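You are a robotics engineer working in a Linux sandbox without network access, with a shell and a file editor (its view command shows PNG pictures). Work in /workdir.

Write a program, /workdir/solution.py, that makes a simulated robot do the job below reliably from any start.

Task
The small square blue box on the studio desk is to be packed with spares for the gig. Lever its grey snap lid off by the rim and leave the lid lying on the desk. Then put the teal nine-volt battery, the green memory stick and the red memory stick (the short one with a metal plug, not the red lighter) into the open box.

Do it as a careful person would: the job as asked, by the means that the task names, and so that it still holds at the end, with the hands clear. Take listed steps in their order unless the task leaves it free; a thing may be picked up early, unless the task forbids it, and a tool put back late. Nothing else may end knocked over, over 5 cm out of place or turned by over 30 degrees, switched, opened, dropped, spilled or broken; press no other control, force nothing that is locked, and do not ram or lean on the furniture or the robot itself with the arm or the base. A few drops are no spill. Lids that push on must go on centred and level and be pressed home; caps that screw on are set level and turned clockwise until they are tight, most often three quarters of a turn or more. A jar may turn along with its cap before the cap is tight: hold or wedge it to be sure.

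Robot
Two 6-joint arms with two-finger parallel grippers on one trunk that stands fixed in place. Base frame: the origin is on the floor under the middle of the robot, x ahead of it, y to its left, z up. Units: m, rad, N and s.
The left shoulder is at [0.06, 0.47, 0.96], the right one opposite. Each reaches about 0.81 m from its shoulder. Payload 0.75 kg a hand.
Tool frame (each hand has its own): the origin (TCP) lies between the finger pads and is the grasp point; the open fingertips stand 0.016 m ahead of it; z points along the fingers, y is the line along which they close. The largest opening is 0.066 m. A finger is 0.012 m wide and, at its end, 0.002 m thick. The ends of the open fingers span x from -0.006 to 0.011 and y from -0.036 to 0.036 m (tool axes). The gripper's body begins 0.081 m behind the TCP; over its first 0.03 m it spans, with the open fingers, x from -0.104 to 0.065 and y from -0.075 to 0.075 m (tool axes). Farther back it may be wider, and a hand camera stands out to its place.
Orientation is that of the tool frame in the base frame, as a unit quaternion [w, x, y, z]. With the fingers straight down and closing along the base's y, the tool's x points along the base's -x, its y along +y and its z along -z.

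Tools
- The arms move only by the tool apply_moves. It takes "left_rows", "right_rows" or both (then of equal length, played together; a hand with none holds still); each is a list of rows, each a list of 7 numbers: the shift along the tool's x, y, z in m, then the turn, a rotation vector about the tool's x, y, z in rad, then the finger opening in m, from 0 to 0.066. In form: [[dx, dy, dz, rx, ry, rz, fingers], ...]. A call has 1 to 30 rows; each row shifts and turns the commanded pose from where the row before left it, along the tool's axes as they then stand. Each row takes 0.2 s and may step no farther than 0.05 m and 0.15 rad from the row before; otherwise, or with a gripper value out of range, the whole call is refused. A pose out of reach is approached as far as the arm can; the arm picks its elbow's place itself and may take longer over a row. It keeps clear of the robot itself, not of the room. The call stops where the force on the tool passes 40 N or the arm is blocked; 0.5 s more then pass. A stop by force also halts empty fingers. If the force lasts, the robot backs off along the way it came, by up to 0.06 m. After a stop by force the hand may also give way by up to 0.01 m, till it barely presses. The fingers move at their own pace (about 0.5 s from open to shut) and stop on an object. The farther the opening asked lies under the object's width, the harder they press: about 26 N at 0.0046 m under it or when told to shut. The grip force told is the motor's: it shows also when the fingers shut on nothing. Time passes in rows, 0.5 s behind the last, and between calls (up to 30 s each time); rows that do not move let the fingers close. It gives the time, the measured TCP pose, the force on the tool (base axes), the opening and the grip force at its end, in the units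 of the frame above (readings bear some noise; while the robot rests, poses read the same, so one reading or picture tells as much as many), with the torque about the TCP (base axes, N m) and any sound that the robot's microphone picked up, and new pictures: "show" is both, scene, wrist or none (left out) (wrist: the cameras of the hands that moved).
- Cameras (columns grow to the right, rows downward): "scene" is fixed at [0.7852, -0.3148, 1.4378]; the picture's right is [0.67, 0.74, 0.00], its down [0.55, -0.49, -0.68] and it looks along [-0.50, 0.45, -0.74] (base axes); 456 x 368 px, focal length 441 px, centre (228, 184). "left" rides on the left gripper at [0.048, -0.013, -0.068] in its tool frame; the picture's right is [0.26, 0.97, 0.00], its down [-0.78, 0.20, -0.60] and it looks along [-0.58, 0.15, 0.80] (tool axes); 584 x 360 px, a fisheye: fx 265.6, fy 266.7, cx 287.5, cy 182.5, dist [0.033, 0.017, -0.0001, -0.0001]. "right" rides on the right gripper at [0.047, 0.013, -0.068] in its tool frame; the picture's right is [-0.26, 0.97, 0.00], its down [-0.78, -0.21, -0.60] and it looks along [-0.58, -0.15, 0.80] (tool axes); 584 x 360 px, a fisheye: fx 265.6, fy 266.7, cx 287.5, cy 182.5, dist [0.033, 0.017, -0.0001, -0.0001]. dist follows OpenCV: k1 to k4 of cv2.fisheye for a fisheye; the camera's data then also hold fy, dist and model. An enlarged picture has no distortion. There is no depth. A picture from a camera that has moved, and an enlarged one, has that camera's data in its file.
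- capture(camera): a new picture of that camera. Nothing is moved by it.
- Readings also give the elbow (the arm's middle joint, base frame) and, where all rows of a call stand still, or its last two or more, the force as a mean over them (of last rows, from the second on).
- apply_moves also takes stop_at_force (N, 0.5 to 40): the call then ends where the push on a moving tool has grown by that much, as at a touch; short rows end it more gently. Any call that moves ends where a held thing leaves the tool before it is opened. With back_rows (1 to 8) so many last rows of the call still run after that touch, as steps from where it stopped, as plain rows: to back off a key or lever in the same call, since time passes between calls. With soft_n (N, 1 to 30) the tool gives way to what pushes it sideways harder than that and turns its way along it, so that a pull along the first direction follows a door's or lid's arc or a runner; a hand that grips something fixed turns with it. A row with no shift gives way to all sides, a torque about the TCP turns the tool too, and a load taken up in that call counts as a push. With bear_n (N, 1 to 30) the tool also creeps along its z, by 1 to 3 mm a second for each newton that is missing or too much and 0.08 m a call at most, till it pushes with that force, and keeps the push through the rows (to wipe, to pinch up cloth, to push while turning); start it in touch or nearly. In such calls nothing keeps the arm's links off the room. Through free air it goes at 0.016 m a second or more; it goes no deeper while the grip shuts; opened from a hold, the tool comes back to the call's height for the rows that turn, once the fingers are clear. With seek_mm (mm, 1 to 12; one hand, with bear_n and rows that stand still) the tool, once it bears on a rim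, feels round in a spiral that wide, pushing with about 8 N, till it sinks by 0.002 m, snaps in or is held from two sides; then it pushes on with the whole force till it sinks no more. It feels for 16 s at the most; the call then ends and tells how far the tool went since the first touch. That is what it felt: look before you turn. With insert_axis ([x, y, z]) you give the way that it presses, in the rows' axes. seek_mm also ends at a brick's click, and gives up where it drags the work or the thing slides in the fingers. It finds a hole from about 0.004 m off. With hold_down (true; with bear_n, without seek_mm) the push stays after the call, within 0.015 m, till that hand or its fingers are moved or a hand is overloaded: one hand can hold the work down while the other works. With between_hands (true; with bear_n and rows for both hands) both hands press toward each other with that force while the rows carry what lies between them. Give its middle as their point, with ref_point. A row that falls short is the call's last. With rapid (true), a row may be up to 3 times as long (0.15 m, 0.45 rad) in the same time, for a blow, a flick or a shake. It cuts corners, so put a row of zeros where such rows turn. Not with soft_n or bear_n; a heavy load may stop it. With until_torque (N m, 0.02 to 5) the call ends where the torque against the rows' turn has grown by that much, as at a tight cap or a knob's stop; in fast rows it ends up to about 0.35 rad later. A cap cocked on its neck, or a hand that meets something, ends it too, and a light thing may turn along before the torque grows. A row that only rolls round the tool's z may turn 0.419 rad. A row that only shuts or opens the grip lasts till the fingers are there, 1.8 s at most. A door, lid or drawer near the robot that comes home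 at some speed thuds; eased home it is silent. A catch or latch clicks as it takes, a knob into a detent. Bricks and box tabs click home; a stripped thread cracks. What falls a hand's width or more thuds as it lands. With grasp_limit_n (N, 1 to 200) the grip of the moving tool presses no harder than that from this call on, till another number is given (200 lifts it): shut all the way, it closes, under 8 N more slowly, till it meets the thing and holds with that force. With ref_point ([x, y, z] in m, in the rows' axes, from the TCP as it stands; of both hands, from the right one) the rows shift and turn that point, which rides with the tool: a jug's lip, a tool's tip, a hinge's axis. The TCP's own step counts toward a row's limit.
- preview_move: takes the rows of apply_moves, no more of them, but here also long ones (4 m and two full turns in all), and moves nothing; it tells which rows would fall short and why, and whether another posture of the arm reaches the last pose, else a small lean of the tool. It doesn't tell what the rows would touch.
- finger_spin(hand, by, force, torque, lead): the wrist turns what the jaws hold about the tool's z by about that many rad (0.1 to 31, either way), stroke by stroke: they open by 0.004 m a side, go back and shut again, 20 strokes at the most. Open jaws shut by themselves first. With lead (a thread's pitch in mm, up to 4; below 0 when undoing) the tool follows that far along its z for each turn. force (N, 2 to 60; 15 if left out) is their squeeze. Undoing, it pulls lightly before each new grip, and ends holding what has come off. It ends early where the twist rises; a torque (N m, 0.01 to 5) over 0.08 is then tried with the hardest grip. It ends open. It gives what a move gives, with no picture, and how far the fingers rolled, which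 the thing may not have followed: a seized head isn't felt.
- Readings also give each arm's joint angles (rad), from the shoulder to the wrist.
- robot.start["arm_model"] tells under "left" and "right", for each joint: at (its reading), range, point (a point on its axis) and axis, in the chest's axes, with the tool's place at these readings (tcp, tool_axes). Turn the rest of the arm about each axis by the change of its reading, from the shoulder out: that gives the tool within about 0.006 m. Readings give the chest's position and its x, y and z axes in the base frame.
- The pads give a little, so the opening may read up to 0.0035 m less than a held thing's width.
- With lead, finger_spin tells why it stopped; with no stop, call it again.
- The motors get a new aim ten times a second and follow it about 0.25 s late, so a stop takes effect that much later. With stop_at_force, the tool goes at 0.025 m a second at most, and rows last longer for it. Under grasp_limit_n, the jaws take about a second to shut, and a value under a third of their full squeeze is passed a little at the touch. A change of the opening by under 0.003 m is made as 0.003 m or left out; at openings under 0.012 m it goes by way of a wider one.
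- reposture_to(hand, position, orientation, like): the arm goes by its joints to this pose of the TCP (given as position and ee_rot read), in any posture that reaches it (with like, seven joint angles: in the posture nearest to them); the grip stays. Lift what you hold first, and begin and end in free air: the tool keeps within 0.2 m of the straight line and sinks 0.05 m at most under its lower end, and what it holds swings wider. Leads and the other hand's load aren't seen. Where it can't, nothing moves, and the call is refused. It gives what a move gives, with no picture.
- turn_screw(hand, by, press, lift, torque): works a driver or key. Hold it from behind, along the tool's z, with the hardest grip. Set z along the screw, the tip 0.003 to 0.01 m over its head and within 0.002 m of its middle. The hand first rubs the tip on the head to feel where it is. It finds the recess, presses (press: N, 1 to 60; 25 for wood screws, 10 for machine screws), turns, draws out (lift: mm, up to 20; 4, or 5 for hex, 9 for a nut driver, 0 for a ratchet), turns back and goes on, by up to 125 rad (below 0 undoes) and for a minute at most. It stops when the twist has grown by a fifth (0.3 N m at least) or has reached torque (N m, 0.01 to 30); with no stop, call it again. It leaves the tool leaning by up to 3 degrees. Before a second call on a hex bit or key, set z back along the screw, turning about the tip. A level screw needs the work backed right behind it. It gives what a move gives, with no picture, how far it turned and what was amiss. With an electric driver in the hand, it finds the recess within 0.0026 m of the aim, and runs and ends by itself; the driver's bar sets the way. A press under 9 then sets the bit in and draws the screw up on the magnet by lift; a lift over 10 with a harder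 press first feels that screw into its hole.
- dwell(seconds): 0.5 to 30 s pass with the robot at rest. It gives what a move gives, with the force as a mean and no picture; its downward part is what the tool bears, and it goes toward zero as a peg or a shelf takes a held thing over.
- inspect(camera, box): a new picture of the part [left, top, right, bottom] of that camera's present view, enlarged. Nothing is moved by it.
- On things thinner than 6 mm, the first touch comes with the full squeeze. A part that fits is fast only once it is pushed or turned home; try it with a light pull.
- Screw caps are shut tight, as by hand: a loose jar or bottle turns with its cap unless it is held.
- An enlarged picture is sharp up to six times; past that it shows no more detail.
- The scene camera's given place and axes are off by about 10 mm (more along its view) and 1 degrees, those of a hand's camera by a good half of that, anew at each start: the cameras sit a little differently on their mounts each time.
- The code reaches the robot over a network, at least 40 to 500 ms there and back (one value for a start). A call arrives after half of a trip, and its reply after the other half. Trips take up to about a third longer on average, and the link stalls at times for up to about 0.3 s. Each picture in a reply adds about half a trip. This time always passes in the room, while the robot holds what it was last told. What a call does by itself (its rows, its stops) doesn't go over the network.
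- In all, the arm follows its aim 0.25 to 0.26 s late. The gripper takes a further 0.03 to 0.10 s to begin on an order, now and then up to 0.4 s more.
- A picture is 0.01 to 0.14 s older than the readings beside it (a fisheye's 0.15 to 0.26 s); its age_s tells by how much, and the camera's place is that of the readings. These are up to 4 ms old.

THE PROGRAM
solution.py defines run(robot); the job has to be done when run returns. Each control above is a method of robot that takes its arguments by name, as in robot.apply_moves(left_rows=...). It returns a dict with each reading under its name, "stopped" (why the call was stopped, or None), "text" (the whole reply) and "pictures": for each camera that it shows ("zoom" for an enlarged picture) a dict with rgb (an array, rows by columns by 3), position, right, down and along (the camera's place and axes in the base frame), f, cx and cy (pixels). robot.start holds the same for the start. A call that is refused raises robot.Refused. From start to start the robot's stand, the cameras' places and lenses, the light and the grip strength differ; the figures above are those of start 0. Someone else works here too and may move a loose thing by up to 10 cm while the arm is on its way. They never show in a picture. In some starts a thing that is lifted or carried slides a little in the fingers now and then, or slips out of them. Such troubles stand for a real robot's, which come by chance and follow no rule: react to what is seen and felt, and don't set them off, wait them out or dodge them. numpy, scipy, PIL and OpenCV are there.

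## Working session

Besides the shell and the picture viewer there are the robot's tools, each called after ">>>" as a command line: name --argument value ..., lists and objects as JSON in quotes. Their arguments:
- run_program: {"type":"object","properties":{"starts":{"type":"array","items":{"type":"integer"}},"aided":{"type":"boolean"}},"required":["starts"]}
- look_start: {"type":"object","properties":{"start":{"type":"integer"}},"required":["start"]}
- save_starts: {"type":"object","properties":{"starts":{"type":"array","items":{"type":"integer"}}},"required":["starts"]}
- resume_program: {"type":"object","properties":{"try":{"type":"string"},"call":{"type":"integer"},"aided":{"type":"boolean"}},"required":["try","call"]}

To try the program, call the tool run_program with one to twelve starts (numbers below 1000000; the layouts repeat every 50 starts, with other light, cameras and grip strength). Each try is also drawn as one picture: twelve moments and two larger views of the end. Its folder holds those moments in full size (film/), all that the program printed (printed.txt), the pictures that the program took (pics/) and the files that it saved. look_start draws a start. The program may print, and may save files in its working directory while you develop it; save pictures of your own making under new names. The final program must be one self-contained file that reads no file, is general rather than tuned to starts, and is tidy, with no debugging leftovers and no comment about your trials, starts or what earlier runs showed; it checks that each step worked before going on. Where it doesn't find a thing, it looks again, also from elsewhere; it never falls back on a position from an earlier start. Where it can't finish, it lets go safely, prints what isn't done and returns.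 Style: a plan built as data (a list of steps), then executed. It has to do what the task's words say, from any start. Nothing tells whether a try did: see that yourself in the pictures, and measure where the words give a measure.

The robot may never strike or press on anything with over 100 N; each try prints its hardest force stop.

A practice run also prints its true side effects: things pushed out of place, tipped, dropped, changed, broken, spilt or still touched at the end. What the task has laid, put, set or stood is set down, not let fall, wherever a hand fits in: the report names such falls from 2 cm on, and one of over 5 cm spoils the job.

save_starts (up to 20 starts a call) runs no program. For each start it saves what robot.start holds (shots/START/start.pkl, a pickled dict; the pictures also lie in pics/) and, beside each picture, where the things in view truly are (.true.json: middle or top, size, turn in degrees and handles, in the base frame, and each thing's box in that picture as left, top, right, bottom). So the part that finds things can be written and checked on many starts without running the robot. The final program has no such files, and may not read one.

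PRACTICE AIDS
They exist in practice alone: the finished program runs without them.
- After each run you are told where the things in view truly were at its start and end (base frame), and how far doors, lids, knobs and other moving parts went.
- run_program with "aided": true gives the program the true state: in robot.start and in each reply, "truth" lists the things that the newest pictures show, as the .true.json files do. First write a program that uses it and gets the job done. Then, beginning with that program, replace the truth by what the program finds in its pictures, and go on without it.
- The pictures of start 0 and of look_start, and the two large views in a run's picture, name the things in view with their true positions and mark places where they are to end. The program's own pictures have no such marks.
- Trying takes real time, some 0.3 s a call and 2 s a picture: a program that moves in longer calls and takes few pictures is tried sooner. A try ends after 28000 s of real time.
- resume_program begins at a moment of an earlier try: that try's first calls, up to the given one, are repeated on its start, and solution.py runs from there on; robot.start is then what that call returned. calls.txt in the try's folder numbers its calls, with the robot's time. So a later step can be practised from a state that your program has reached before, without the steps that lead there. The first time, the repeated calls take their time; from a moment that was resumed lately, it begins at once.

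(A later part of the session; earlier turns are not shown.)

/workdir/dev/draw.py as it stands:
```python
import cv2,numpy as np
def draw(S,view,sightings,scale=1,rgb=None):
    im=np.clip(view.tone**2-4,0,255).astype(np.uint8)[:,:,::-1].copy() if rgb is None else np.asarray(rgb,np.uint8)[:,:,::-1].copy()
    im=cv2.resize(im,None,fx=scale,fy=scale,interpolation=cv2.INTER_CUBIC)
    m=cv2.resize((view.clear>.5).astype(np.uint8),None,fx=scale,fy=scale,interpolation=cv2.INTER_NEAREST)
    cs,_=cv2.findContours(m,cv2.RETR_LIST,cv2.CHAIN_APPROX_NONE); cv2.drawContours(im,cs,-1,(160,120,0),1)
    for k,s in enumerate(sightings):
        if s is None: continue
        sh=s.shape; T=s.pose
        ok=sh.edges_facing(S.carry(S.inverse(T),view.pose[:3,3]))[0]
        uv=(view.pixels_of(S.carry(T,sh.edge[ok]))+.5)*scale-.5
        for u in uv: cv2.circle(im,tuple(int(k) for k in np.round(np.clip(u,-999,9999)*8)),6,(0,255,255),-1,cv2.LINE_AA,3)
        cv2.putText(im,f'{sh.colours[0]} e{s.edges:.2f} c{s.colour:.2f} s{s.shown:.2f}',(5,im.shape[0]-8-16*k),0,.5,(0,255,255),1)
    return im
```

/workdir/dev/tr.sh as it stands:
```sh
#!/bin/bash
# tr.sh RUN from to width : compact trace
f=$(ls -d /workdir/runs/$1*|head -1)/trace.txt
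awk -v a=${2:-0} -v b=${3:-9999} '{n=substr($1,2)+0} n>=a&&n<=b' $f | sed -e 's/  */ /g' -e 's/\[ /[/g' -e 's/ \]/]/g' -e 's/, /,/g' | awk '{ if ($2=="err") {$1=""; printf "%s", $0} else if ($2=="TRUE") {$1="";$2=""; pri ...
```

```bash
cd /workdir && cat runs/076_start51/printed.txt | head -40; dev/tr.sh 076_start51 8 60 220; ls runs/076_start51
```

```text
lever the lid off: the lid's snap did not let go
lever the lid off: the box is not where it was
lever the lid off: the box is not where it was
lever the lid off: the box is not where it was
lever the lid off: the box is not where it was
lever the lid off: the box is not where it was
lever the lid off: the box is not where it was
lever the lid off: the box is not where it was
Not done: lever the lid off; leave the lid lying on the desk; put the battery into the box; put the green memory stick into the box; put the red memory stick into the box

 v008_010 SHUT_BOX near e0.92 c0.86 s1.00 at 476,124,755 yaw1 lean2 d -22,-18,7
[8] == close_in 
[9] l 489,232,878 lag -1,-2,3 w45.0 f0 F8 r 505,60,883 lag -0,-2,0 w18.0 f0 F23 err -3,3,-8 -1,-1,-2
 v009_012 SHUT_BOX near e0.34 c0.65 s1.00 at 492,101,729 yaw7 lean3 d -6,-41,-19
 v009_013 SHUT_BOX wide e0.97 c0.99 s0.82 at 457,111,753 yaw-2 lean10 d -30,1,4
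 v009_014 OPEN_BOX wide e0.18 c0.22 s0.81 at 455,111,745 yaw-9 lean9 d -4,-13,-3
 v009_015 SHUT_BOX near e0.86 c0.90 s0.87 at 498,128,743 yaw4 lean8 d -1,-14,-5
[10] l 486,179,838 lag 3,-3,5 w45.0 f0 F16 r 483,67,847 lag 3,1,7 w18.0 f0 F9 err 4,-5,2 1,1,0
 v010_016 SHUT_BOX near e0.86 c0.95 s0.95 at 476,123,741 yaw-3 lean2 d -2,5,-2
 v010_017 SHUT_BOX near e0.99 c0.97 s0.81 at 476,134,750 yaw5 lean2 d -3,1,2
[11] l 480,168,813 lag -1,0,4 w45.0 f0 F12 r 482,83,827 lag -0,-2,1 w18.0 f0 F26 err -1,-1,1 -1,0,-0
 v011_018 SHUT_BOX near e0.78 c0.89 s0.88 at 478,120,743 yaw-1 lean1 d 1,0,-0
 v011_019 SHUT_BOX near e0.98 c0.96 s0.84 at 481,135,751 yaw5 lean0 d 1,1,1
  T  box [491,132,771] y-90 t0 | lid [491,132,803] y-90 t0
[12] l 480,160,801 lag 4,0,6 w45.0 f0 F6 r 483,90,818 lag 1,-1,5 w18.2 f0 F27 err -0,0,-2 -0,1,3
 v012_020 SHUT_BOX near e0.84 c0.82 s0.83 at 477,121,745 yaw-2 lean1 d 1,1,1
 v012_021 SHUT_BOX near e0.91 c0.94 s0.80 at 483,137,751 yaw5 lean0 d 2,1,0
[12] == spring_snap 
[13] l 478,160,799 lag 1,1,-5 w45.0 f0 F10 r 483,90,818 lag 1,-2,1 w18.0 f0 F21
[14] l 477,160,799 lag 0,2,-13 w45.0 f1 F12 r 483,90,818 lag 1,-3,-3 w18.2 f1 F18
[15] l 476,159,799 lag -1,3,-16 w45.0 f0 F14 r 483,90,819 lag 1,-5,-6 w18.2 f0 F15
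  T  lid [491,132,804] y-90 t0
[16] l 475,159,800 lag -2,4,-17 w45.0 f0 F9 r 483,91,820 lag 1,-5,-8 w18.0 f0 F20
  T  box [491,132,772] y-90 t2 | lid [491,133,804] y-90 t2
[17] l 476,159,801 lag -2,5,-18 w45.2 f1 F10 r 483,92,821 lag 1,-6,-8 w18.0 f1 F21
  T  box [491,132,773] y-89 t3 | lid [491,133,805] y-89 t3
[18] l 476,159,803 lag -2,6,-18 w45.2 f1 F9 r 483,92,822 lag 2,-6,-6 w18.2 f1 F23
  T  box [492,131,775] y-89 t6 | lid [492,135,807] y-89 t6
[19] l 476,159,803 lag -3,8,-19 w45.5 f2 F10 r 485,94,826 lag 4,-6,2 w18.2 f1 F28
  T  box [492,132,773] y-89 t4 | lid [492,134,805] y-89 t4
[20] l 476,159,803 lag -3,9,-19 w45.5 f2 F11 r 486,93,823 lag 6,-7,3 w18.5 f2 F29
  T  box [493,133,771] y-88 t0 | lid [493,133,803] y-88 t0
[21] l 477,159,804 lag -2,10,-19 w46.0 f3 F12 r 488,92,819 lag 9,-9,4 w18.7 f2 F26
  T  box [494,133,771] y-88 t0 | lid [494,133,803] y-88 t0
[22] l 478,159,804 lag -1,11,-18 w45.7 f2 F12 r 488,92,818 lag 11,-11,0 w18.7 f2 F15
  T  box [495,132,771] y-89 t0 | lid [495,132,803] y-89 t0
[23] l 479,159,806 lag -1,12,-17 w46.0 f3 F13 r 489,92,818 lag 13,-12,-4 w18.7 f3 F11
[24] l 480,158,806 lag -0,13,-15 w46.0 f3 F13 r 488,92,818 lag 15,-13,-8 w18.7 f2 F6
  T  lid [495,132,803] y-90 t0
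[25] l 480,158,807 lag 1,14,-13 w46.0 f3 F15 r 488,91,818 lag 16,-15,-12 w19.0 f3 F9
  T  box [494,131,771] y-90 t0 | lid [494,131,803] y-90 t0
[26] l 481,158,807 lag 1,15,-12 w46.0 f3 F14 r 487,91,818 lag 17,-16,-16 w19.0 f3 F17
  T  box [494,130,771] y-92 t0 | lid [494,131,803] y-92 t0
[27] l 481,157,807 lag 2,15,-11 w46.0 f4 F15 r 486,91,818 lag 17,-18,-20 w19.0 f4 F14
  T  box [493,130,771] y-93 t0 | lid [493,130,803] y-93 t0
[28] l 482,156,807 lag 4,16,-10 w46.0 f2 F14 r 484,90,819 lag 16,-19,-23 w19.0 f3 F9
  T  box [493,129,771] y-95 t0 | lid [493,129,803] y-95 t0
[29] l 483,156,807 lag 5,17,-9 w46.0 f4 F14 r 483,90,819 lag 16,-20,-26 w19.2 f4 F11
  T  box [493,129,771] y-96 t0 | lid [493,129,803] y-96 t0
[30] l 484,156,807 lag 7,18,-8 w46.0 f3 F15 r 482,90,819 lag 15,-21,-29 w19.5 f4 F15
[30] == recover
[31] HEARD pop None
  T  box [491,112,771] y-91 t0 | lid [485,141,804] y-108 t4
[31] l 484,155,808 lag -0,-1,1 w45.0 f0 F14 r 480,91,819 lag -2,1,0 w40.0 f0 F13
  T  box [480,91,771] y-91 t0 | lid [468,124,792] y-116 t42
[32] l 486,192,812 lag -1,-1,-14 w45.0 f0 F18 r 465,62,829 lag -2,-2,-20 w40.0 f0 F26 err 1,0,-3 1,-0,0
[33] l 488,192,878 lag -3,0,-17 w45.0 f0 F9 err 3,-0,0
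[34] r 465,63,879 lag -3,-3,-26 w40.0 f0 F10 err 1,1,1
[34] == survey
[35] r 301,-300,990 lag 0,2,-1 w40.0 f0 F15 err 1,-0,2
[36] l 416,166,950 lag 0,3,1 w60.0 f0 F18 err 2,-0,-2
 v036_022 SHUT_BOX near e0.37 c0.02 s1.00 at 495,138,759 yaw-1 lean5 d 13,2,8
 v036_023 SHUT_BOX wide e0.27 c0.32 s0.50 at 516,47,760 yaw-36 lean8 d 127,-119,12
 v036_024 OPEN_BOX wide e0.36 c0.28 s0.59 at 529,63,740 yaw-1 lean6 d 0,-26,-8
[36] == recover
[36] == survey
 v037_025 SHUT_BOX wide e0.49 c0.78 s1.00 at 466,85,752 yaw-1 lean5 d 7,-4,4
 v037_026 OPEN_BOX wide e0.71 c0.70 s1.00 at 461,88,743 yaw-0 lean3 d 2,-1,-5
[38] l 391,90,953 lag -1,5,2 w60.0 f0 F20 err -1,3,1
 v038_027 SHUT_BOX wide e0.60 c0.47 s0.32 at 349,102,744 yaw6 lean0 d -173,-1,-4
 v038_028 OPEN_BOX wide e0.43 c0.42 s1.00 at 526,80,748 yaw0 lean10 d 4,-2,0
[39] l 300,304,985 lag 3,1,-4 w60.0 f0 F13 err -0,4,-3
[40] r 353,-86,952 lag -1,0,2 w60.0 f0 F20 err 0,2,-0
 v040_029 SHUT_BOX wide e0.28 c0.92 s0.42 at 536,126,743 yaw23 lean1 d 70,16,-5
 v040_030 OPEN_BOX wide e0.56 c0.71 s1.00 at 466,109,746 yaw6 lean3 d 0,-1,-1
[41] r 372,-130,953 lag 0,2,-8 w60.0 f0 F20 err 1,1,1
 v041_031 SHUT_BOX wide e0.36 c0.81 s0.77 at 518,125,750 yaw38 lean5 d 59,22,3
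 v041_032 OPEN_BOX wide e0.55 c0.77 s1.00 at 459,103,746 yaw5 lean2 d 0,-0,-2
 v041_033 GREEN_STICK wide e0.57 c0.49 s0.11 at 352,-18,744 yaw-56 lean0 d 12,-2,-24
 v041_034 BATTERY wide e1.00 c0.95 s0.42 at 531,-66,776 yaw6 lean2 d -12,-1,8
 v041_035 BATTERY_ON_EDGE wide e0.90 c0.87 s0.63 at 531,-70,769 yaw5 lean1 d 2,2,0
[42] r 300,-300,988 lag 0,2,-2 w60.0 f0 F15 err -0,0,-0
[43] l 384,140,952 lag -0,5,2 w60.0 f0 F16 err -2,2,-1
 v043_036 OPEN_BOX near e0.17 c0.20 s1.00 at 483,112,758 yaw13 lean0 d 29,4,8
 v043_037 SHUT_BOX wide e0.38 c0.38 s0.59 at 565,75,749 yaw-5 lean2 d 64,-35,1
 v043_038 OPEN_BOX wide e0.54 c0.45 s0.65 at 501,68,741 yaw-6 lean2 d 0,-21,-8
[43] == recover
[43] == survey
 v044_039 SHUT_BOX wide e0.52 c0.75 s1.00 at 468,83,757 yaw-4 lean4 d 9,-6,9
 v044_040 OPEN_BOX wide e0.71 c0.69 s1.00 at 462,87,744 yaw-1 lean3 d 3,-2,-4
[45] l 303,302,987 lag 3,0,-2 w60.0 f0 F13 err 3,2,-1
[46] r 352,-91,952 lag -2,-4,1 w60.0 f0 F20 err -1,-4,-1
 v046_041 SHUT_BOX wide e0.28 c0.77 s0.99 at 473,125,737 yaw43 lean3 d 7,15,-11
 v046_042 OPEN_BOX wide e0.54 c0.71 s1.00 at 466,108,747 yaw6 lean3 d -0,-2,-2
[47] r 370,-134,953 lag -1,0,-8 w60.0 f0 F20 err -1,-4,1
 v047_043 SHUT_BOX wide e0.37 c0.79 s0.77 at 516,125,752 yaw38 lean6 d 57,22,4
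 v047_044 OPEN_BOX wide e0.56 c0.78 s1.00 at 458,103,747 yaw6 lean2 d -1,0,-1
 v047_045 GREEN_STICK wide e0.44 c0.39 s0.12 at 339,-74,772 yaw32 lean0 d -1,-58,3
 v047_046 BATTERY wide e0.93 c0.95 s0.28 at 602,-54,712 yaw7 lean0 d 59,18,-57
 v047_047 BATTERY_ON_EDGE wide e0.91 c0.95 s0.50 at 640,-52,669 yaw-173 lean3 d 97,20,-100
[48] r 302,-300,990 lag 3,2,-2 w60.0 f0 F14 err 2,0,1
[49] l 383,138,952 lag -1,4,1 w60.0 f0 F16 err -1,1,-1
 v049_048 OPEN_BOX near e0.21 c0.35 s1.00 at 488,115,754 yaw5 lean1 d 35,8,5
 v049_049 SHUT_BOX wide e0.37 c0.36 s0.70 at 565,77,746 yaw-5 lean3 d 1,2,-3
 v049_050 OPEN_BOX wide e0.45 c0.43 s0.67 at 501,70,739 yaw-5 lean2 d 0,-12,-10
[49] == recover
[49] == survey
 v050_051 SHUT_BOX wide e0.51 c0.74 s1.00 at 467,85,753 yaw-3 lean5 d 8,-4,4
 v050_052 OPEN_BOX wide e0.64 c0.69 s1.00 at 464,86,747 yaw-2 lean4 d 5,-3,-2
[51] l 302,302,986 lag 3,-0,-4 w60.0 f0 F14 err 2,2,-2
[52] r 354,-87,952 lag -2,-3,1 w60.0 f0 F21 err -2,-1,-1
 v052_053 SHUT_BOX wide e0.24 c0.78 s1.00 at 473,127,736 yaw49 lean3 d 7,17,-13
 v052_054 OPEN_BOX wide e0.62 c0.70 s1.00 at 465,108,748 yaw6 lean3 d -1,-2,-1
 v052_055 GREEN_STICK wide e0.59 c0.30 s0.23 at 274,-422,791 yaw67 lean0 d 4,28,22
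 v052_056 BATTERY wide e1.00 c0.97 s1.00 at 535,-62,773 yaw7 lean3 d -8,3,4
 v052_057 BATTERY_ON_EDGE wide e0.60 c0.82 s1.00 at 515,-61,781 yaw-164 lean5 d -14,-3,13
[53] r 300,-302,989 lag 3,2,-1 w60.0 f0 F14 err 0,-2,-0
[54] l 385,147,953 lag -1,5,3 w60.0 f0 F15 err -2,4,1
 v054_058 OPEN_BOX near e0.15 c0.17 s0.95 at 482,112,760 yaw10 lean3 d 25,-2,11
 v054_059 SHUT_BOX wide e0.45 c0.33 s0.54 at 567,72,747 yaw-4 lean3 d 66,-31,-1
 v054_060 OPEN_BOX wide e0.49 c0.41 s0.58 at 503,66,736 yaw-7 lean3 d 2,-23,-13
[54] == recover
[54] == survey
 v055_061 SHUT_BOX wide e0.46 c0.76 s1.00 at 470,81,762 yaw-5 lean3 d 11,-8,13
 v055_062 OPEN_BOX wide e0.65 c0.67 s1.00 at 464,86,747 yaw-2 lean4 d 5,-3,-1
[56] l 304,303,988 lag 3,1,-2 w60.0 f0 F13 err 4,3,-0
[57] r 356,-87,955 lag -0,-3,4 w60.0 f0 F20 err -0,-1,2
 v057_063 SHUT_BOX wide e0.33 c0.84 s0.54 at 537,137,738 yaw26 lean1 d 71,27,-11
 v057_064 OPEN_BOX wide e0.56 c0.70 s1.00 at 465,107,749 yaw6 lean2 d -8,-3,1
[58] r 372,-132,954 lag -0,1,-8 w60.0 f0 F21 err 0,-2,1
 v058_065 SHUT_BOX wide e0.34 c0.82 s0.82 at 516,124,752 yaw37 lean9 d 57,21,3
 v058_066 OPEN_BOX wide e0.54 c0.77 s1.00 at 457,102,748 yaw6 lean1 d -2,-1,-1
[59] r 303,-301,989 lag 3,0,-2 w60.0 f0 F15 err 3,-1,-0
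[60] l 371,135,951 lag 0,7,1 w60.0 f0 F16 err -0,5,-2
 v060_067 SHUT_BOX wide e0.35 c0.45 s0.62 at 542,69,742 yaw-46 lean5 d 41,-34,-7
 v060_068 OPEN_BOX wide e0.38 c0.43 s0.68 at 496,73,750 yaw-5 lean1 d -12,-9,1
bare008.png
calls.txt
film
film.png
pics
printed.txt
solution.py
trace.txt
v004_001_SHUT_BOX.jpg
v004_001_SHUT_BOX.pkl
v004_002_OPEN_BOX.jpg
v004_002_OPEN_BOX.pkl
v006_003_SHUT_BOX.jpg
v006_003_SHUT_BOX.pkl
v006_004_OPEN_BOX.jpg
v006_004_OPEN_BOX.pkl
v006_005_GREEN_STICK.jpg
v006_005_GREEN_STICK.pkl
v006_006_RED_STICK.jpg
v006_006_RED_STICK.pkl
v006_007_BATTERY.jpg
v006_007_BATTERY.pkl
v006_008_BATTERY_ON_EDGE.jpg
v006_008_BATTERY_ON_EDGE.pkl
v007_009_SHUT_BOX.jpg
v007_009_SHUT_BOX.pkl
v008_010_SHUT_BOX.jpg
v008_010_SHUT_BOX.pkl
v009_012_SHUT_BOX.jpg
v009_012_SHUT_BOX.pkl
v009_013_SHUT_BOX.jpg
v009_013_SHUT_BOX.pkl
v009_014_OPEN_BOX.jpg
v009_014_OPEN_BOX.pkl
v009_015_SHUT_BOX.jpg
v009_015_SHUT_BOX.pkl
v010_016_SHUT_BOX.jpg
v010_016_SHUT_BOX.pkl
v010_017_SHUT_BOX.jpg
v010_017_SHUT_BOX.pkl
v011_018_SHUT_BOX.jpg
v011_018_SHUT_BOX.pkl
v011_019_SHUT_BOX.jpg
v011_019_SHUT_BOX.pkl
v012_020_SHUT_BOX.jpg
v012_020_SHUT_BOX.pkl
v012_021_SHUT_BOX.jpg
v012_021_SHUT_BOX.pkl
v036_022_SHUT_BOX.jpg
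v036_022_SHUT_BOX.pkl
v036_023_SHUT_BOX.jpg
v036_023_SHUT_BOX.pkl
v036_024_OPEN_BOX.jpg
v036_024_OPEN_BOX.pkl
v037_025_SHUT_BOX.jpg
v037_025_SHUT_BOX.pkl
v037_026_OPEN_BOX.jpg
v037_026_OPEN_BOX.pkl
v038_027_SHUT_BOX.jpg
v038_027_SHUT_BOX.pkl
v038_028_OPEN_BOX.jpg
v038_028_OPEN_BOX.pkl
v040_029_SHUT_BOX.jpg
v040_029_SHUT_BOX.pkl
v040_030_OPEN_BOX.jpg
v040_030_OPEN_BOX.pkl
v041_031_SHUT_BOX.jpg
v041_031_SHUT_BOX.pkl
v041_032_OPEN_BOX.jpg
v041_032_OPEN_BOX.pkl
v041_033_GREEN_STICK.jpg
v041_033_GREEN_STICK.pkl
v041_034_BATTERY.jpg
v041_034_BATTERY.pkl
v041_035_BATTERY_ON_EDGE.jpg
v041_035_BATTERY_ON_EDGE.pkl
v043_036_OPEN_BOX.jpg
v043_036_OPEN_BOX.pkl
v043_037_SHUT_BOX.jpg
v043_037_SHUT_BOX.pkl
v043_038_OPEN_BOX.jpg
v043_038_OPEN_BOX.pkl
v044_039_SHUT_BOX.jpg
v044_039_SHUT_BOX.pkl
v044_040_OPEN_BOX.jpg
v044_040_OPEN_BOX.pkl
v046_041_SHUT_BOX.jpg
v046_041_SHUT_BOX.pkl
v046_042_OPEN_BOX.jpg
v046_042_OPEN_BOX.pkl
v047_043_SHUT_BOX.jpg
v047_043_SHUT_BOX.pkl
v047_044_OPEN_BOX.jpg
v047_044_OPEN_BOX.pkl
v047_045_GREEN_STICK.jpg
v047_045_GREEN_STICK.pkl
v047_046_BATTERY.jpg
v047_046_BATTERY.pkl
v047_047_BATTERY_ON_EDGE.jpg
v047_047_BATTERY_ON_EDGE.pkl
v049_048_OPEN_BOX.jpg
v049_048_OPEN_BOX.pkl
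v049_049_SHUT_BOX.jpg
v049_049_SHUT_BOX.pkl
v049_050_OPEN_BOX.jpg
v049_050_OPEN_BOX.pkl
v050_051_SHUT_BOX.jpg
v050_051_SHUT_BOX.pkl
v050_052_OPEN_BOX.jpg
v050_052_OPEN_BOX.pkl
v052_053_SHUT_BOX.jpg
v052_053_SHUT_BOX.pkl
v052_054_OPEN_BOX.jpg
v052_054_OPEN_BOX.pkl
v052_055_GREEN_STICK.jpg
v052_055_GREEN_STICK.pkl
v052_056_BATTERY.jpg
v052_056_BATTERY.pkl
v052_057_BATTERY_ON_EDGE.jpg
v052_057_BATTERY_ON_EDGE.pkl
v054_058_OPEN_BOX.jpg
v054_058_OPEN_BOX.pkl
v054_059_SHUT_BOX.jpg
v054_059_SHUT_BOX.pkl
v054_060_OPEN_BOX.jpg
v054_060_OPEN_BOX.pkl
v055_061_SHUT_BOX.jpg
v055_061_SHUT_BOX.pkl
v055_062_OPEN_BOX.jpg
v055_062_OPEN_BOX.pkl
v057_063_SHUT_BOX.jpg
v057_063_SHUT_BOX.pkl
v057_064_OPEN_BOX.jpg
v057_064_OPEN_BOX.pkl
v058_065_SHUT_BOX.jpg
v058_065_SHUT_BOX.pkl
v058_066_OPEN_BOX.jpg
v058_066_OPEN_BOX.pkl
v060_067_SHUT_BOX.jpg
v060_067_SHUT_BOX.pkl
v060_068_OPEN_BOX.jpg
v060_068_OPEN_BOX.pkl
v062_069_SHUT_BOX.jpg
v062_069_SHUT_BOX.pkl
v062_070_OPEN_BOX.jpg
v062_070_OPEN_BOX.pkl
v064_071_SHUT_BOX.jpg
v064_071_SHUT_BOX.pkl
v064_072_OPEN_BOX.jpg
v064_072_OPEN_BOX.pkl
v066_073_SHUT_BOX.jpg
v066_073_SHUT_BOX.pkl
v066_074_OPEN_BOX.jpg
v066_074_OPEN_BOX.pkl
v066_075_GREEN_STICK.jpg
v066_075_GREEN_STICK.pkl
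v068_076_OPEN_BOX.jpg
v068_076_OPEN_BOX.pkl
v068_077_SHUT_BOX.jpg
v068_077_SHUT_BOX.pkl
v068_078_OPEN_BOX.jpg
v068_078_OPEN_BOX.pkl
v069_079_SHUT_BOX.jpg
v069_079_SHUT_BOX.pkl
v069_080_OPEN_BOX.jpg
v069_080_OPEN_BOX.pkl
v071_081_SHUT_BOX.jpg
v071_081_SHUT_BOX.pkl
v071_082_OPEN_BOX.jpg
v071_082_OPEN_BOX.pkl
v073_083_OPEN_BOX.jpg
v073_083_OPEN_BOX.pkl
v073_084_SHUT_BOX.jpg
v073_084_SHUT_BOX.pkl
v073_085_OPEN_BOX.jpg
v073_085_OPEN_BOX.pkl
v074_086_SHUT_BOX.jpg
v074_086_SHUT_BOX.pkl
v074_087_OPEN_BOX.jpg
v074_087_OPEN_BOX.pkl
v076_088_SHUT_BOX.jpg
v076_088_SHUT_BOX.pkl
v076_089_OPEN_BOX.jpg
v076_089_OPEN_BOX.pkl
v078_090_OPEN_BOX.jpg
v078_090_OPEN_BOX.pkl
v078_091_SHUT_BOX.jpg
v078_091_SHUT_BOX.pkl
v078_092_OPEN_BOX.jpg
v078_092_OPEN_BOX.pkl
```

```bash
cd /workdir && python3 dev/pops.py 076; python3 dev/pops.py 075; python3 dev/pops.py 074; cat dev/pop.sh; ls runs/076_start51/film runs/076_start51/pics | head -40; cat dev/hook.py
```

```text
076_start80  off  16 steps  9 hl 35 (+3) hr 60 (+9) lagl [ -3   8 -17] lagr [ 7 -7  1] tilt 7 boxy [492 131]
076_start68  off  18 steps 12 hl 38 (+6) hr 58 (+6) lagl [  0  11 -15] lagr [  4 -12 -15] tilt 4 boxy [491  79]
076_start62  off  20 steps 11 hl 37 (+4) hr 56 (+5) lagl [  0  10 -17] lagr [  4 -10 -15] tilt 2 boxy [489  81]
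076_start57  off  24 steps 11 hl 35 (+4) hr 64 (+13) lagl [  0  11 -16] lagr [  8 -11   1] tilt 12 boxy [491 130]
076_start50  off  25 steps 13 hl 33 (+3) hr 64 (+13) lagl [  4  14 -24] lagr [ 10 -10   4] tilt 12 boxy [490  80]
076_start51  off  29 steps 19 hl 36 (+6) hr 52 (+1) lagl [ 7 18 -8] lagr [ 15 -21 -29] tilt 0 boxy [493 129]
075_start51  off   7 steps 10 hl 35 (+4) hr 56 (+5) lagl [ -1  10 -17] lagr [  6 -12 -14] tilt 4 boxy [491 130]
075_start56  off  14 steps 10 hl 37 (+4) hr 54 (+3) lagl [ -2   8 -16] lagr [  2 -10 -20] tilt 2 boxy [488  79]
075_start55  off  15 steps 11 hl 36 (+3) hr 56 (+5) lagl [ -1  10 -13] lagr [  2 -11 -16] tilt 3 boxy [438  79]
075_start49  off  16 steps 11 hl 35 (+3) hr 58 (+7) lagl [ -2  10 -15] lagr [  1 -10 -16] tilt 5 boxy [440  79]
075_start48  off  17 steps 11 hl 35 (+3) hr 62 (+10) lagl [ -1  11 -21] lagr [  2  -7 -10] tilt 12 boxy [439  79]
075_start62  off  18 steps 11 hl 36 (+4) hr 56 (+6) lagl [ -0  11 -18] lagr [ 4 -9 -8] tilt 4 boxy [487  81]
075_start50  off  21 steps 12 hl 31 (+1) hr 62 (+12) lagl [  1  14 -26] lagr [ 6 -8  1] tilt 11 boxy [488  81]
075_start57  off  22 steps 11 hl 34 (+2) hr 62 (+12) lagl [ -0  10 -19] lagr [ 7 -9 -4] tilt 10 boxy [489 128]
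074_start39  off  10 steps  9 hl 38 (+4) hr 56 (+3) lagl [ -2   8 -13] lagr [ -0 -10 -18] tilt 3 boxy [388  78]
074_start43  off  11 steps 10 hl 36 (+5) hr 56 (+4) lagl [-0  9 -8] lagr [  2 -10 -17] tilt 2 boxy [390  80]
074_start45  off  13 steps 10 hl 37 (+5) hr 54 (+2) lagl [ -1   8 -14] lagr [ -3 -11 -27] tilt 2 boxy [437  28]
074_start38  off  14 steps 10 hl 37 (+5) hr 58 (+6) lagl [ -1   8 -14] lagr [ -0  -9 -15] tilt 4 boxy [440  79]
074_start41  off  14 steps 10 hl 35 (+4) hr 56 (+4) lagl [  2   9 -16] lagr [ -1  -9 -19] tilt 3 boxy [440  29]
074_start44  off  14 steps 10 hl 40 (+5) hr 54 (+3) lagl [-1  9 -8] lagr [  3 -10 -22] tilt 3 boxy [439 129]
074_start40  off  15 steps 10 hl 36 (+4) hr 52 (+2) lagl [  1  10 -12] lagr [  6 -11 -23] tilt 2 boxy [440 130]
074_start42  off  18 steps 11 hl 36 (+4) hr 58 (+7) lagl [ -1   9 -14] lagr [  1  -9 -10] tilt 8 boxy [440  79]
074_start47  off  18 steps 12 hl 37 (+5) hr 58 (+7) lagl [  0  10 -14] lagr [ -1 -11 -16] tilt 5 boxy [441  27]
074_start46  off  19 steps 11 hl 37 (+5) hr 58 (+6) lagl [ -2  10 -13] lagr [  1 -11 -21] tilt 5 boxy [440  78]
#!/bin/bash
cd /workdir; ./build.sh >/dev/null; echo "_RUN='$1'; _CALL=$2" >> solution.py; cat dev/from_pop.py >> solution.py
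runs/076_start51/film:
00_0s.png
01_13s.png
02_32s.png
03_48s.png
04_65s.png
05_80s.png
06_93s.png
07_108s.png
08_128s.png
09_155s.png
10_179s.png
11_199s.png

runs/076_start51/pics:
000_left.json
000_left.png
000_right.json
000_right.png
000_scene.json
000_scene.png
001_left.json
001_left.png
001_right.json
001_right.png
002_left.json
002_left.png
002_right.json
002_right.png
003_left.json
003_left.png
003_right.json
003_right.png
005_scene.json
005_scene.png
007_left.json
007_left.png
009_left.json
009_left.png
010_scene.json


# ======== development hook
import sys as _sys, pickle as _pk, time as _tm
_sys.path.insert(0,'/workdir/dev')
from draw import draw as _draw
np.set_printoptions(precision=1,suppress=True,linewidth=200)
class _NS: pass
_S=_NS(); _S.carry=carry; _S.inverse=inverse
_log=open('trace.txt','w'); _st=dict(n=0,k=0,truth='')
def _p(*a): print(f"[{_st['n']}]",*a,file=_log,flush=True)
def _i(v): return ','.join(f'{k*1e3:.0f}' for k in v)
class _Robot:
    def __init__(s,r): s.r=r; s.start=r.start; s.Refused=r.Refused
    def __getattr__(s,name):
        def f(**kw):
            r=getattr(s.r,name)(**kw); _st['n']+=1
            _st['F']={a:r.get(a+'_ft_force') for a in('left','right')}
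            if r.get('heard') or r.get('stopped'): _p('   HEARD',r.get('heard'),r.get('stopped'))
            if r.get('truth'):
                ts=[f"{t['name'].split()[-1]} {np.round(np.array(t['centre'])*1e3).astype(int).tolist()} y{t['yaw']:.0f} t{t['tilt']}" for t in r['truth'] if t['name'][:4] in('ear ','nine','memo')]
                new=[t for t in ts if t not in _st['truth']]
                if new: _p('      TRUE',' | '.join(new)); _st['truth']=ts
            return r
        return f
def _wrap(name):
    f=getattr(Job,name)
    def g(self,*a,**k):
        _p('==',name,*[getattr(x,'name',x if isinstance(x,Grip) else '') for x in a]); return f(self,*a,**k)
    setattr(Job,name,g)
for _n in 'ease_off survey close_in spring_snap slide_lid lift_off_lip lever_up lay_lid pick let_go pass_over lower_into_box look_into_box recover'.split():
    if hasattr(Job,_n): _wrap(_n)
_drive=Job.drive
def _d(self,commands,*a,**k):
    r={}
    try: r=_drive(self,commands,*a,**k); return r
    except Setback as e: _p('   STOP',e); raise
    finally: _p('  ',' '.join(f"{x.name[0]} {_i(x.reading[:3,3])} lag {_i((x.reading-x.command)[:3,3])} w{x.width*1e3:.1f} f{x.squeeze:.0f} F{np.linalg.norm(_st['F'][x.name]):.0f}" for x in commands))
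Job.drive=_d
_go=Job.go
def _g(self,goals,*a,**k):
    r=_go(self,goals,*a,**k)
    _p('      err',*[_i((x.tool-g)[:3,3]) for x,g in goals.items()])
    return r
Job.go=_g
_bs=best_sighting
def best_sighting(view,shape,guesses,spread):
    s=_bs(view,shape,guesses,spread); _st['k']+=1
    name=[k for k,v in globals().items() if v is shape][0]
    tag=f"v{_st['n']:03d}_{_st['k']:03d}_{name}"
    if s is not None:
        _p(f"      {tag} {'near' if spread is NEAR else 'hand' if spread is IN_HAND else 'inbox' if spread is IN_BOX else 'wide'} e{s.edges:.2f} c{s.colour:.2f} s{s.shown:.2f} at {_i(s.pose[:3,3])} yaw{heading(s.pose):.0f} lean{lean(s.pose):.0f} d {_i((s.pose-guesses[0])[:3,3])}")
    cv2.imwrite(tag+'.jpg',_draw(_S,view,[s],1,view.rgb),[cv2.IMWRITE_JPEG_QUALITY,88])
    _pk.dump(dict(pic=view.pic,pose=view.pose,clear=view.clear>.5,shape=name,guesses=guesses,spread=tuple(spread),got=s and s[1:]),open(tag+'.pkl','wb'))
    return s
_vi=View.__init__
def _v(self,picture): _vi(self,picture); self.rgb=picture['rgb']; self.pic=picture
View.__init__=_v
_fm=fit_mount
def fit_mount(shots,nominal):
    T,q=_fm(shots,nominal); _p('   mount',(T-nominal)[:3,3]*1e3,round(q,2)); return T,q
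_bd=bare_desk
def bare_desk(s):
    b=_bd(s); _st['k']+=1
    ims=[np.clip(v.sample(np.asarray(v.rgb,np.float32),v.pixels_of(x.pose[:3,3]+DESK_PATCH))*v.sample(v.clear,v.pixels_of(x.pose[:3,3]+DESK_PATCH))[...,None],0,255).astype(np.uint8)[:,:,::-1] for v,x in s]
    cv2.imwrite(f"bare{_st['n']:03d}.png",np.hstack([cv2.cvtColor((b*255).astype(np.uint8),cv2.COLOR_GRAY2BGR)]+ims)); return b
_sl=Job.slide_lid
def _s(self,wedge,pusher):
    fix=lambda x:(x.pose,x.edges)
    _pk.dump(dict(n=_st['n'],arms=[(a.command,a.opening,a.mount,a.level) for a in self.arms],desk=self.desk,boxes=[wedge.box.pose,pusher.box.pose],rot=pusher.rotation),open(f"state{_st['n']:03d}.pkl",'wb'))
    return _sl(self,wedge,pusher)
Job.slide_lid=_s
_run=run
def run(robot):
    pics=robot.start.get('pictures') or {}; robot.start['pictures']=pics
    for c in('left','right'):
        if c not in pics: pics[c]=robot.capture(camera=c)['pictures'][c]
    t=_tm.process_time(); _run(_Robot(robot)); _p('cpu',_tm.process_time()-t)
```

View /workdir/runs/076_start51/film.png

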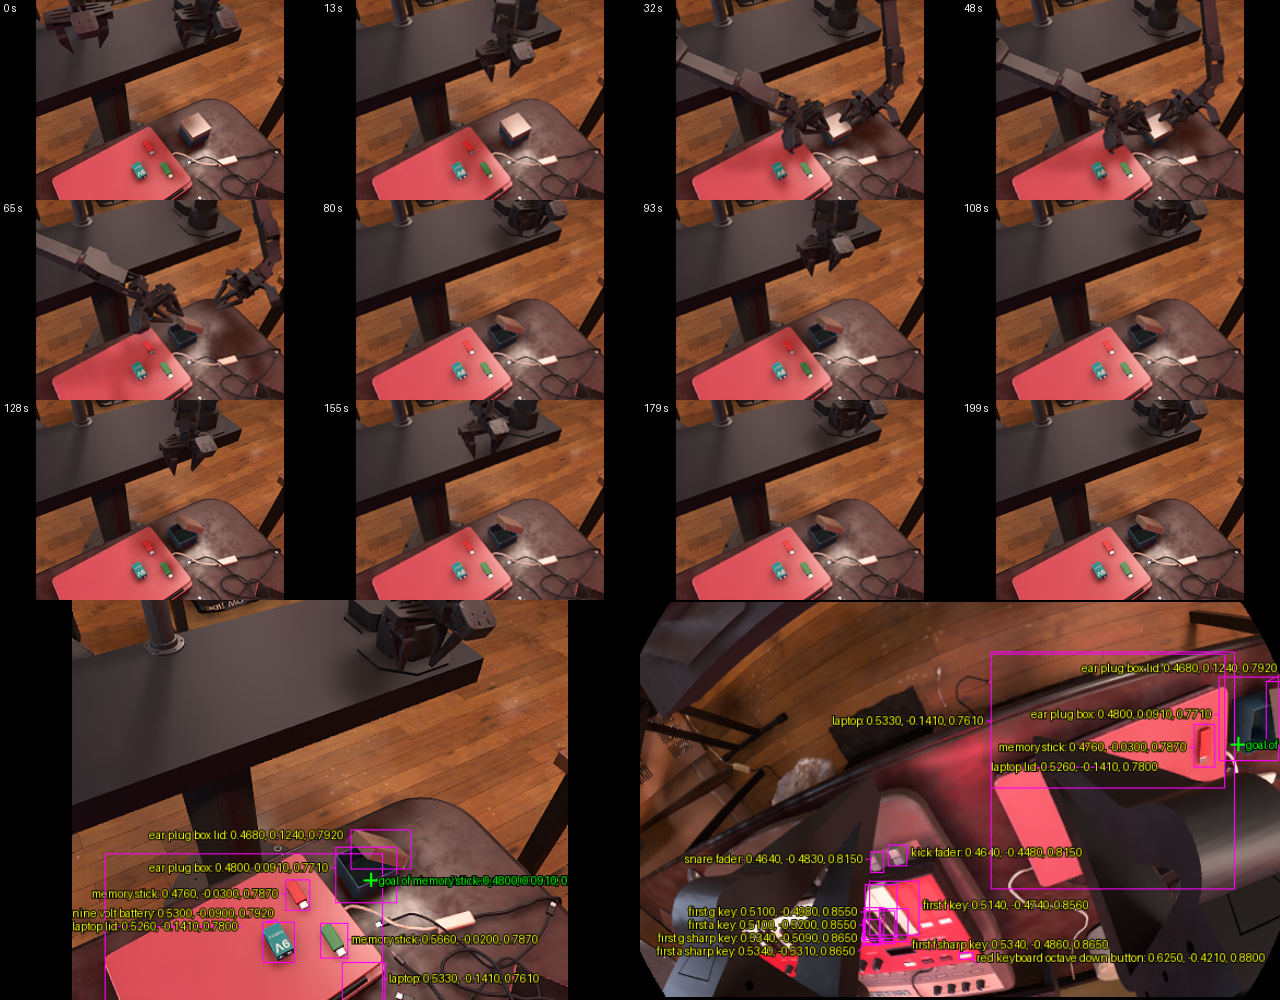

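```bash
cd /workdir && ls dev; for r in 076_start57 076_start50 076_start80 075_start51; do echo "#### $r"; dev/tr.sh $r 8 40 220 | grep -v -e wide -e near | awk '/spring_snap/{p=1} /lever_up/{p=0} p'; done
```

```text
__pycache__
b_refit.py
b_robot_052.py
b_robot_059.py
b_robot_066.py
b_robot_072.py
b_robot_074.py
b_robot_075.py
bench.py
boxvis.py
cam.py
crops.py
depth_test.py
depth_test2.py
draw.py
exp.py
fingerfit.py
from_pop.py
hook.py
kin.py
lab.py
lag.py
lag2.py
montage.py
one.py
pop.sh
pops.py
refit.py
relay.py
solution_026.py
stats.py
sum.py
t_bias.py
t_box.py
t_cal.py
t_close.py
t_kp.py
t_lever.py
t_plan.py
t_scene.py
tile.py
tr.sh
vis.py
#### 076_start57
[12] == spring_snap 
[13] l 490,168,803 lag -1,2,-6 w45.1 f0 F2 r 490,86,813 lag 2,-4,-2 w18.5 f1 F8
  T  lid [491,132,803] y-91 t0
[14] l 488,168,802 lag -2,3,-13 w45.1 f0 F10 r 490,86,813 lag 3,-6,-6 w18.9 f2 F5
  T  box [490,132,771] y-91 t0 | lid [490,132,803] y-91 t0
[15] l 488,168,802 lag -3,4,-15 w45.1 f1 F10 r 489,86,813 lag 3,-7,-11 w18.9 f2 F4
  T  box [490,131,771] y-91 t0 | lid [490,131,803] y-91 t0
[16] l 488,167,803 lag -3,4,-17 w45.1 f1 F9 r 488,85,813 lag 3,-9,-15 w18.9 f2 F6
  T  box [489,131,771] y-91 t0 | lid [489,131,803] y-91 t0
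[17] l 488,166,806 lag -3,5,-16 w45.1 f0 F11 r 487,86,814 lag 2,-10,-19 w18.5 f1 F12
  T  box [489,131,771] y-91 t1 | lid [489,131,804] y-91 t1
[18] l 488,166,806 lag -3,6,-17 w45.5 f1 F9 r 487,86,815 lag 2,-11,-20 w18.5 f1 F13
  T  box [489,131,772] y-91 t1
[19] l 489,166,806 lag -3,7,-17 w45.5 f1 F9 r 487,86,815 lag 2,-12,-20 w18.5 f2 F16
  T  box [490,131,774] y-90 t5 | lid [490,133,806] y-90 t5
[20] l 490,166,807 lag -2,9,-16 w45.9 f2 F11 r 489,88,820 lag 3,-11,-15 w18.5 f1 F22
  T  box [491,130,776] y-89 t8 | lid [491,135,808] y-89 t8
[21] l 490,166,807 lag -1,10,-16 w46.2 f3 F11 r 490,90,823 lag 5,-11,-7 w18.5 f1 F26
  T  box [491,130,778] y-90 t12 | lid [491,137,809] y-90 t12
[22] l 491,166,807 lag 0,11,-16 w46.2 f3 F11 r 492,91,826 lag 8,-11,1 w18.9 f2 F21
[23] HEARD pop None
  T  box [489,121,771] y-89 t0 | lid [487,145,807] y-93 t6
[23] l 486,156,808 lag -4,2,-14 w45.1 f0 F7 r 481,99,820 lag -1,-3,-0 w18.1 f0 F17
[23] == slide_lid 
#### 076_start50
[12] == spring_snap 
[13] l 502,121,814 lag -1,3,-10 w45.0 f0 F3 r 484,41,812 lag 2,-3,1 w18.4 f1 F9
[14] l 501,120,814 lag -1,3,-13 w45.0 f0 F5 r 484,41,812 lag 3,-4,-3 w18.7 f2 F3
[15] l 501,120,814 lag -1,4,-15 w45.0 f0 F6 r 484,41,812 lag 4,-5,-8 w18.7 f2 F6
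  T  box [489,81,771] y-90 t0 | lid [489,81,803] y-90 t0
[16] l 500,119,813 lag -2,5,-18 w45.0 f1 F7 r 483,41,812 lag 4,-6,-12 w18.4 f1 F3
  T  box [487,81,771] y-90 t0 | lid [487,81,803] y-90 t0
[17] l 500,119,813 lag -2,6,-21 w45.0 f0 F8 r 482,41,813 lag 3,-7,-15 w18.4 f0 F5
[18] l 501,119,816 lag -2,7,-22 w45.4 f1 F8 r 480,41,813 lag 2,-8,-18 w18.4 f1 F6
  T  box [487,81,771] y-91 t0 | lid [487,81,804] y-91 t0
[19] l 501,119,816 lag -1,9,-22 w45.4 f1 F10 r 480,42,814 lag 1,-9,-21 w18.4 f1 F10
  T  box [487,81,772] y-91 t2 | lid [487,82,804] y-91 t2
[20] l 502,119,817 lag -0,9,-23 w45.4 f2 F11 r 480,42,815 lag 1,-9,-21 w18.4 f1 F10
  T  box [488,81,772] y-91 t2 | lid [488,82,805] y-91 t2
[21] l 503,119,817 lag 1,11,-23 w45.7 f2 F10 r 480,43,816 lag 1,-10,-18 w18.4 f1 F10
  T  box [490,80,775] y-89 t7 | lid [490,84,807] y-89 t7
[22] l 503,119,817 lag 2,12,-24 w46.1 f2 F11 r 484,45,821 lag 4,-9,-10 w18.4 f1 F14
  T  box [490,80,777] y-90 t10 | lid [490,86,809] y-90 t10
[23] l 503,119,818 lag 3,13,-24 w46.1 f3 F11 r 485,46,824 lag 7,-9,-2 w18.7 f2 F18
  T  box [490,80,778] y-90 t12 | lid [490,86,810] y-90 t12
[24] l 504,119,818 lag 4,14,-24 w46.1 f3 F14 r 487,47,825 lag 10,-10,4 w18.7 f2 F16
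[25] HEARD pop None
  T  box [489,70,771] y-88 t0 | lid [487,95,808] y-91 t9
[25] l 498,108,822 lag -1,5,-20 w45.0 f0 F13 r 477,55,819 lag 1,-3,3 w18.0 f0 F16
[25] == slide_lid 
#### 076_start80
[12] == spring_snap 
[13] l 486,164,809 lag 1,0,-3 w45.0 f1 F10 r 482,94,818 lag 2,-2,0 w18.1 f1 F22
[14] l 482,164,808 lag -3,1,-14 w45.0 f1 F21 r 481,94,818 lag 2,-3,-3 w18.1 f0 F21
[15] l 481,164,810 lag -4,3,-16 w45.1 f0 F15 r 481,94,818 lag 2,-4,-7 w18.3 f0 F13
[16] l 482,164,812 lag -4,3,-16 w45.1 f0 F15 r 480,95,818 lag 2,-5,-10 w18.3 f1 F13
  T  box [490,132,771] y-90 t1 | lid [490,132,804] y-90 t1
[17] l 481,164,812 lag -4,5,-18 w45.1 f1 F9 r 480,95,819 lag 2,-6,-13 w18.1 f1 F18
  T  box [490,132,772] y-89 t2 | lid [490,133,805] y-89 t2
[18] l 481,164,814 lag -4,6,-17 w45.2 f1 F10 r 481,96,821 lag 4,-7,-12 w18.2 f0 F19
  T  box [490,132,773] y-89 t3 | lid [490,134,805] y-89 t3
[19] l 481,164,814 lag -5,7,-18 w45.4 f1 F10 r 482,96,823 lag 5,-7,-8 w18.2 f1 F21
  T  box [492,131,775] y-88 t7 | lid [492,135,807] y-88 t7
[20] l 483,164,814 lag -3,8,-17 w45.9 f3 F12 r 484,98,827 lag 7,-7,1 w18.3 f1 F29
[21] HEARD pop None
  T  box [492,126,771] y-86 t0 | lid [490,142,806] y-94 t6
[21] l 481,157,816 lag -6,3,-15 w45.0 f0 F9 r 476,105,824 lag 1,-1,3 w17.9 f0 F15
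[21] == slide_lid 
#### 075_start51
[12] == spring_snap 
  T  box [491,132,771] y-90 t0 | lid [491,132,803] y-90 t0
[13] l 480,159,802 lag -1,2,-6 w45.0 f0 F5 r 484,90,818 lag 3,-3,0 w18.2 f0 F20
[14] l 479,159,801 lag -2,3,-13 w45.0 f0 F7 r 484,90,818 lag 3,-4,-4 w18.5 f2 F11
  T  box [490,132,771] y-90 t0 | lid [490,132,803] y-90 t0
[15] l 479,159,801 lag -3,4,-15 w45.0 f0 F12 r 484,90,818 lag 4,-6,-8 w18.2 f1 F10
[16] l 479,158,802 lag -3,5,-17 w45.2 f0 F9 r 484,90,818 lag 4,-7,-11 w18.2 f1 F5
  T  box [490,131,771] y-90 t0 | lid [490,131,803] y-90 t0
[17] l 480,158,804 lag -2,6,-17 w45.2 f1 F10 r 483,90,818 lag 4,-8,-14 w18.5 f1 F11
[18] l 480,158,805 lag -2,7,-18 w45.2 f1 F10 r 483,90,819 lag 4,-9,-17 w18.5 f1 F11
  T  box [489,130,771] y-91 t0 | lid [490,130,803] y-91 t0
[19] l 481,157,805 lag -2,7,-17 w45.2 f1 F10 r 483,90,819 lag 4,-10,-20 w18.5 f1 F16
  T  box [490,130,772] y-90 t2 | lid [490,131,805] y-90 t2
[20] l 481,157,806 lag -1,8,-17 w45.5 f1 F9 r 484,91,822 lag 5,-11,-19 w18.5 f1 F18
  T  box [491,130,773] y-90 t4 | lid [491,132,806] y-90 t4
[21] l 481,157,806 lag -1,10,-17 w45.7 f2 F10 r 484,91,823 lag 6,-12,-14 w18.5 f2 F18
[22] HEARD pop None
  T  box [492,128,772] y-89 t1 | lid [492,135,804] y-90 t2
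[22] l 481,155,807 lag -1,9,-16 w45.0 f0 F7 r 484,94,826 lag 7,-11,-7 w18.0 f0 F16
[22] == slide_lid 
  T  box [491,120,771] y-89 t0 | lid [492,141,808] y-96 t6
[23] l 478,149,808 lag -4,3,-14 w39.0 f0 F7 r 477,100,828 lag 0,-5,-5 w18.0 f0 F22
```

```bash
cd /workdir && for r in 076_start57 076_start80; do echo "#### $r"; cat runs/$r/printed.txt; grep -n "== " runs/$r/trace.txt | awk '{printf "%s %s %s %s; ", $1,$3,$4,$5}' ; echo; grep GREEN runs/$r/trace.txt | head -14 | cut -c1-150; done
```

```text
#### 076_start57
put the battery into the box: stopped in row 7 (left hand): the held thing left the tool; the commanded pose is now the measured one
put the green memory stick into the box: the green memory stick cannot be brought within reach
put the green memory stick into the box: the green memory stick has moved
put the green memory stick into the box: the green memory stick has moved
Done.
7:[3] survey  ; 24:[8] close_in  ; 42:[12] spring_snap  ; 65:[23] slide_lid  ; 66:[23] lever_up  ; 82:[29] lay_lid  ; 100:[35] survey  ; 113:[40] pass_over battery ; 114:[40] survey  ; 119:[42] pick right battery; 156:[55] let_go right ; 162:[57] pick left battery; 190:[67] recover  ; 194:[69] look_into_box left battery; 209:[73] pick left battery; 227:[79] ease_off left ; 239:[87] lower_into_box left battery; 258:[92] let_go left ; 263:[94] look_into_box left battery; 295:[106] pass_over green memory; 296:[106] survey  ; 303:[109] recover  ; 326:[118] pass_over green memory; 327:[118] survey  ; 334:[121] pick right green; 346:[124] recover  ; 350:[125] pass_over green memory; 351:[125] survey  ; 359:[128] pick right green; 366:[130] recover  ; 367:[130] pass_over green memory; 368:[130] survey  ; 375:[133] pick right green; 412:[146] let_go right ; 418:[148] pick left green; 445:[158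] lower_into_box left green; 464:[163] let_go left ; 469:[165] look_into_box left green; 476:[167] pass_over red memory; 477:[167] survey  ; 484:[170] pick right red; 521:[183] let_go right ; 526:[185] pick left red; 553:[195] lower_into_box left red; 574:[201] let_go left ; 579:[203] look_into_box left red; 
[6]       v006_008_GREEN_STICK wide e0.91 c0.64 s0.55 at 583,-20,773 yaw3 lean0 d -2,3,4
[73]       v073_049_GREEN_STICK wide e0.92 c0.84 s0.79 at 581,-16,775 yaw4 lean1 d -11,-0,8
[97]       v097_064_GREEN_STICK wide e0.57 c0.56 s1.00 at 629,-89,736 yaw154 lean5 d 23,-38,-32
[99]       v099_065_GREEN_STICK wide e0.38 c0.29 s0.46 at 597,-37,742 yaw-128 lean0 d 19,-14,-26
[101]       v101_066_GREEN_STICK wide e0.50 c0.48 s0.12 at 370,62,745 yaw-60 lean0 d 9,15,-22
[102]       v102_067_GREEN_STICK wide e0.57 c0.49 s0.13 at 362,-4,745 yaw-31 lean0 d 92,446,-22
[104]       v104_068_GREEN_STICK wide e0.49 c0.10 s0.20 at 354,-19,776 yaw5 lean0 d -21,151,9
[106]       v106_069_GREEN_STICK wide e0.76 c0.73 s0.73 at 649,-20,736 yaw2 lean0 d 50,10,-32
[110]       v110_073_GREEN_STICK wide e0.54 c0.04 s1.00 at 575,-11,800 yaw133 lean0 d -31,40,32
[111]       v111_074_GREEN_STICK wide e0.56 c0.54 s0.34 at 579,-23,773 yaw-167 lean0 d 1,0,5
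[113]       v113_075_GREEN_STICK wide e0.41 c0.49 s0.13 at 371,-12,730 yaw-43 lean0 d 87,424,-38
[114]       v114_076_GREEN_STICK wide e0.58 c0.49 s0.13 at 359,-10,755 yaw-33 lean0 d 89,433,-13
[116]       v116_077_GREEN_STICK wide e0.63 c0.49 s0.17 at 386,-228,721 yaw33 lean0 d 11,-51,-47
[118]       v118_078_GREEN_STICK wide e0.96 c0.53 s0.33 at 618,-26,754 yaw-0 lean0 d 19,4,-14
#### 076_start80
put the green memory stick into the box: the green memory stick cannot be brought within reach
Done.
7:[3] survey  ; 24:[8] close_in  ; 42:[12] spring_snap  ; 58:[21] slide_lid  ; 59:[21] lever_up  ; 73:[26] lay_lid  ; 90:[32] survey  ; 103:[37] pass_over battery ; 104:[37] survey  ; 109:[39] pick right battery; 143:[51] let_go right ; 148:[53] pick left battery; 175:[63] lower_into_box left battery; 196:[69] let_go left ; 201:[71] look_into_box left battery; 233:[83] pass_over green memory; 234:[83] survey  ; 241:[86] recover  ; 248:[89] pass_over green memory; 249:[89] survey  ; 256:[92] pick right green; 290:[104] let_go right ; 296:[106] pick left green; 325:[118] lower_into_box left green; 344:[123] let_go left ; 349:[125] look_into_box left green; 356:[127] pass_over red memory; 357:[127] survey  ; 364:[130] pick right red; 399:[143] let_go right ; 404:[145] pick left red; 431:[155] lower_into_box left red; 448:[159] let_go left ; 454:[161] look_into_box left red; 
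[6]       v006_007_GREEN_STICK wide e0.95 c0.61 s0.58 at 568,-31,765 yaw-3 lean0 d -3,-1,-4
[74]       v074_049_GREEN_STICK wide e0.82 c0.06 s1.00 at 578,-5,784 yaw-126 lean0 d -7,25,15
[76]       v076_050_GREEN_STICK wide e0.56 c0.49 s0.12 at 370,223,698 yaw32 lean0 d -187,246,-71
[78]       v078_051_GREEN_STICK wide e0.60 c0.48 s0.19 at 491,327,673 yaw-54 lean0 d 53,133,-96
[79]       v079_052_GREEN_STICK wide e0.33 c0.27 s0.26 at 491,272,747 yaw-107 lean1 d 60,71,-22
[81]       v081_053_GREEN_STICK wide e0.47 c0.49 s0.11 at 339,104,790 yaw-5 lean0 d -29,239,21
[83]       v083_054_GREEN_STICK wide e0.81 c0.74 s0.42 at 626,11,761 yaw4 lean0 d 13,-1,-8
[87]       v087_058_GREEN_STICK wide e0.94 c0.68 s1.00 at 597,-53,748 yaw-2 lean1 d 12,-23,-20
[89]       v089_059_GREEN_STICK wide e0.98 c0.92 s1.00 at 578,-9,783 yaw2 lean4 d -21,-7,16
[94]       v094_063_GREEN_STICK near e0.92 c0.94 s1.00 at 573,-4,783 yaw3 lean5 d -5,4,-1
[95]       v095_064_GREEN_STICK near e0.93 c0.93 s1.00 at 568,-8,785 yaw3 lean4 d -5,-3,2
[96]       v096_065_GREEN_STICK near e0.94 c0.89 s1.00 at 566,-8,785 yaw3 lean4 d -1,-0,1
[97]       v097_066_GREEN_STICK near e0.87 c0.88 s1.00 at 566,-8,785 yaw2 lean4 d -0,-1,0
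[99]       v099_067_GREEN_STICK near e0.82 c0.88 s1.00 at 565,-9,786 yaw3 lean4 d -1,-0,0
```

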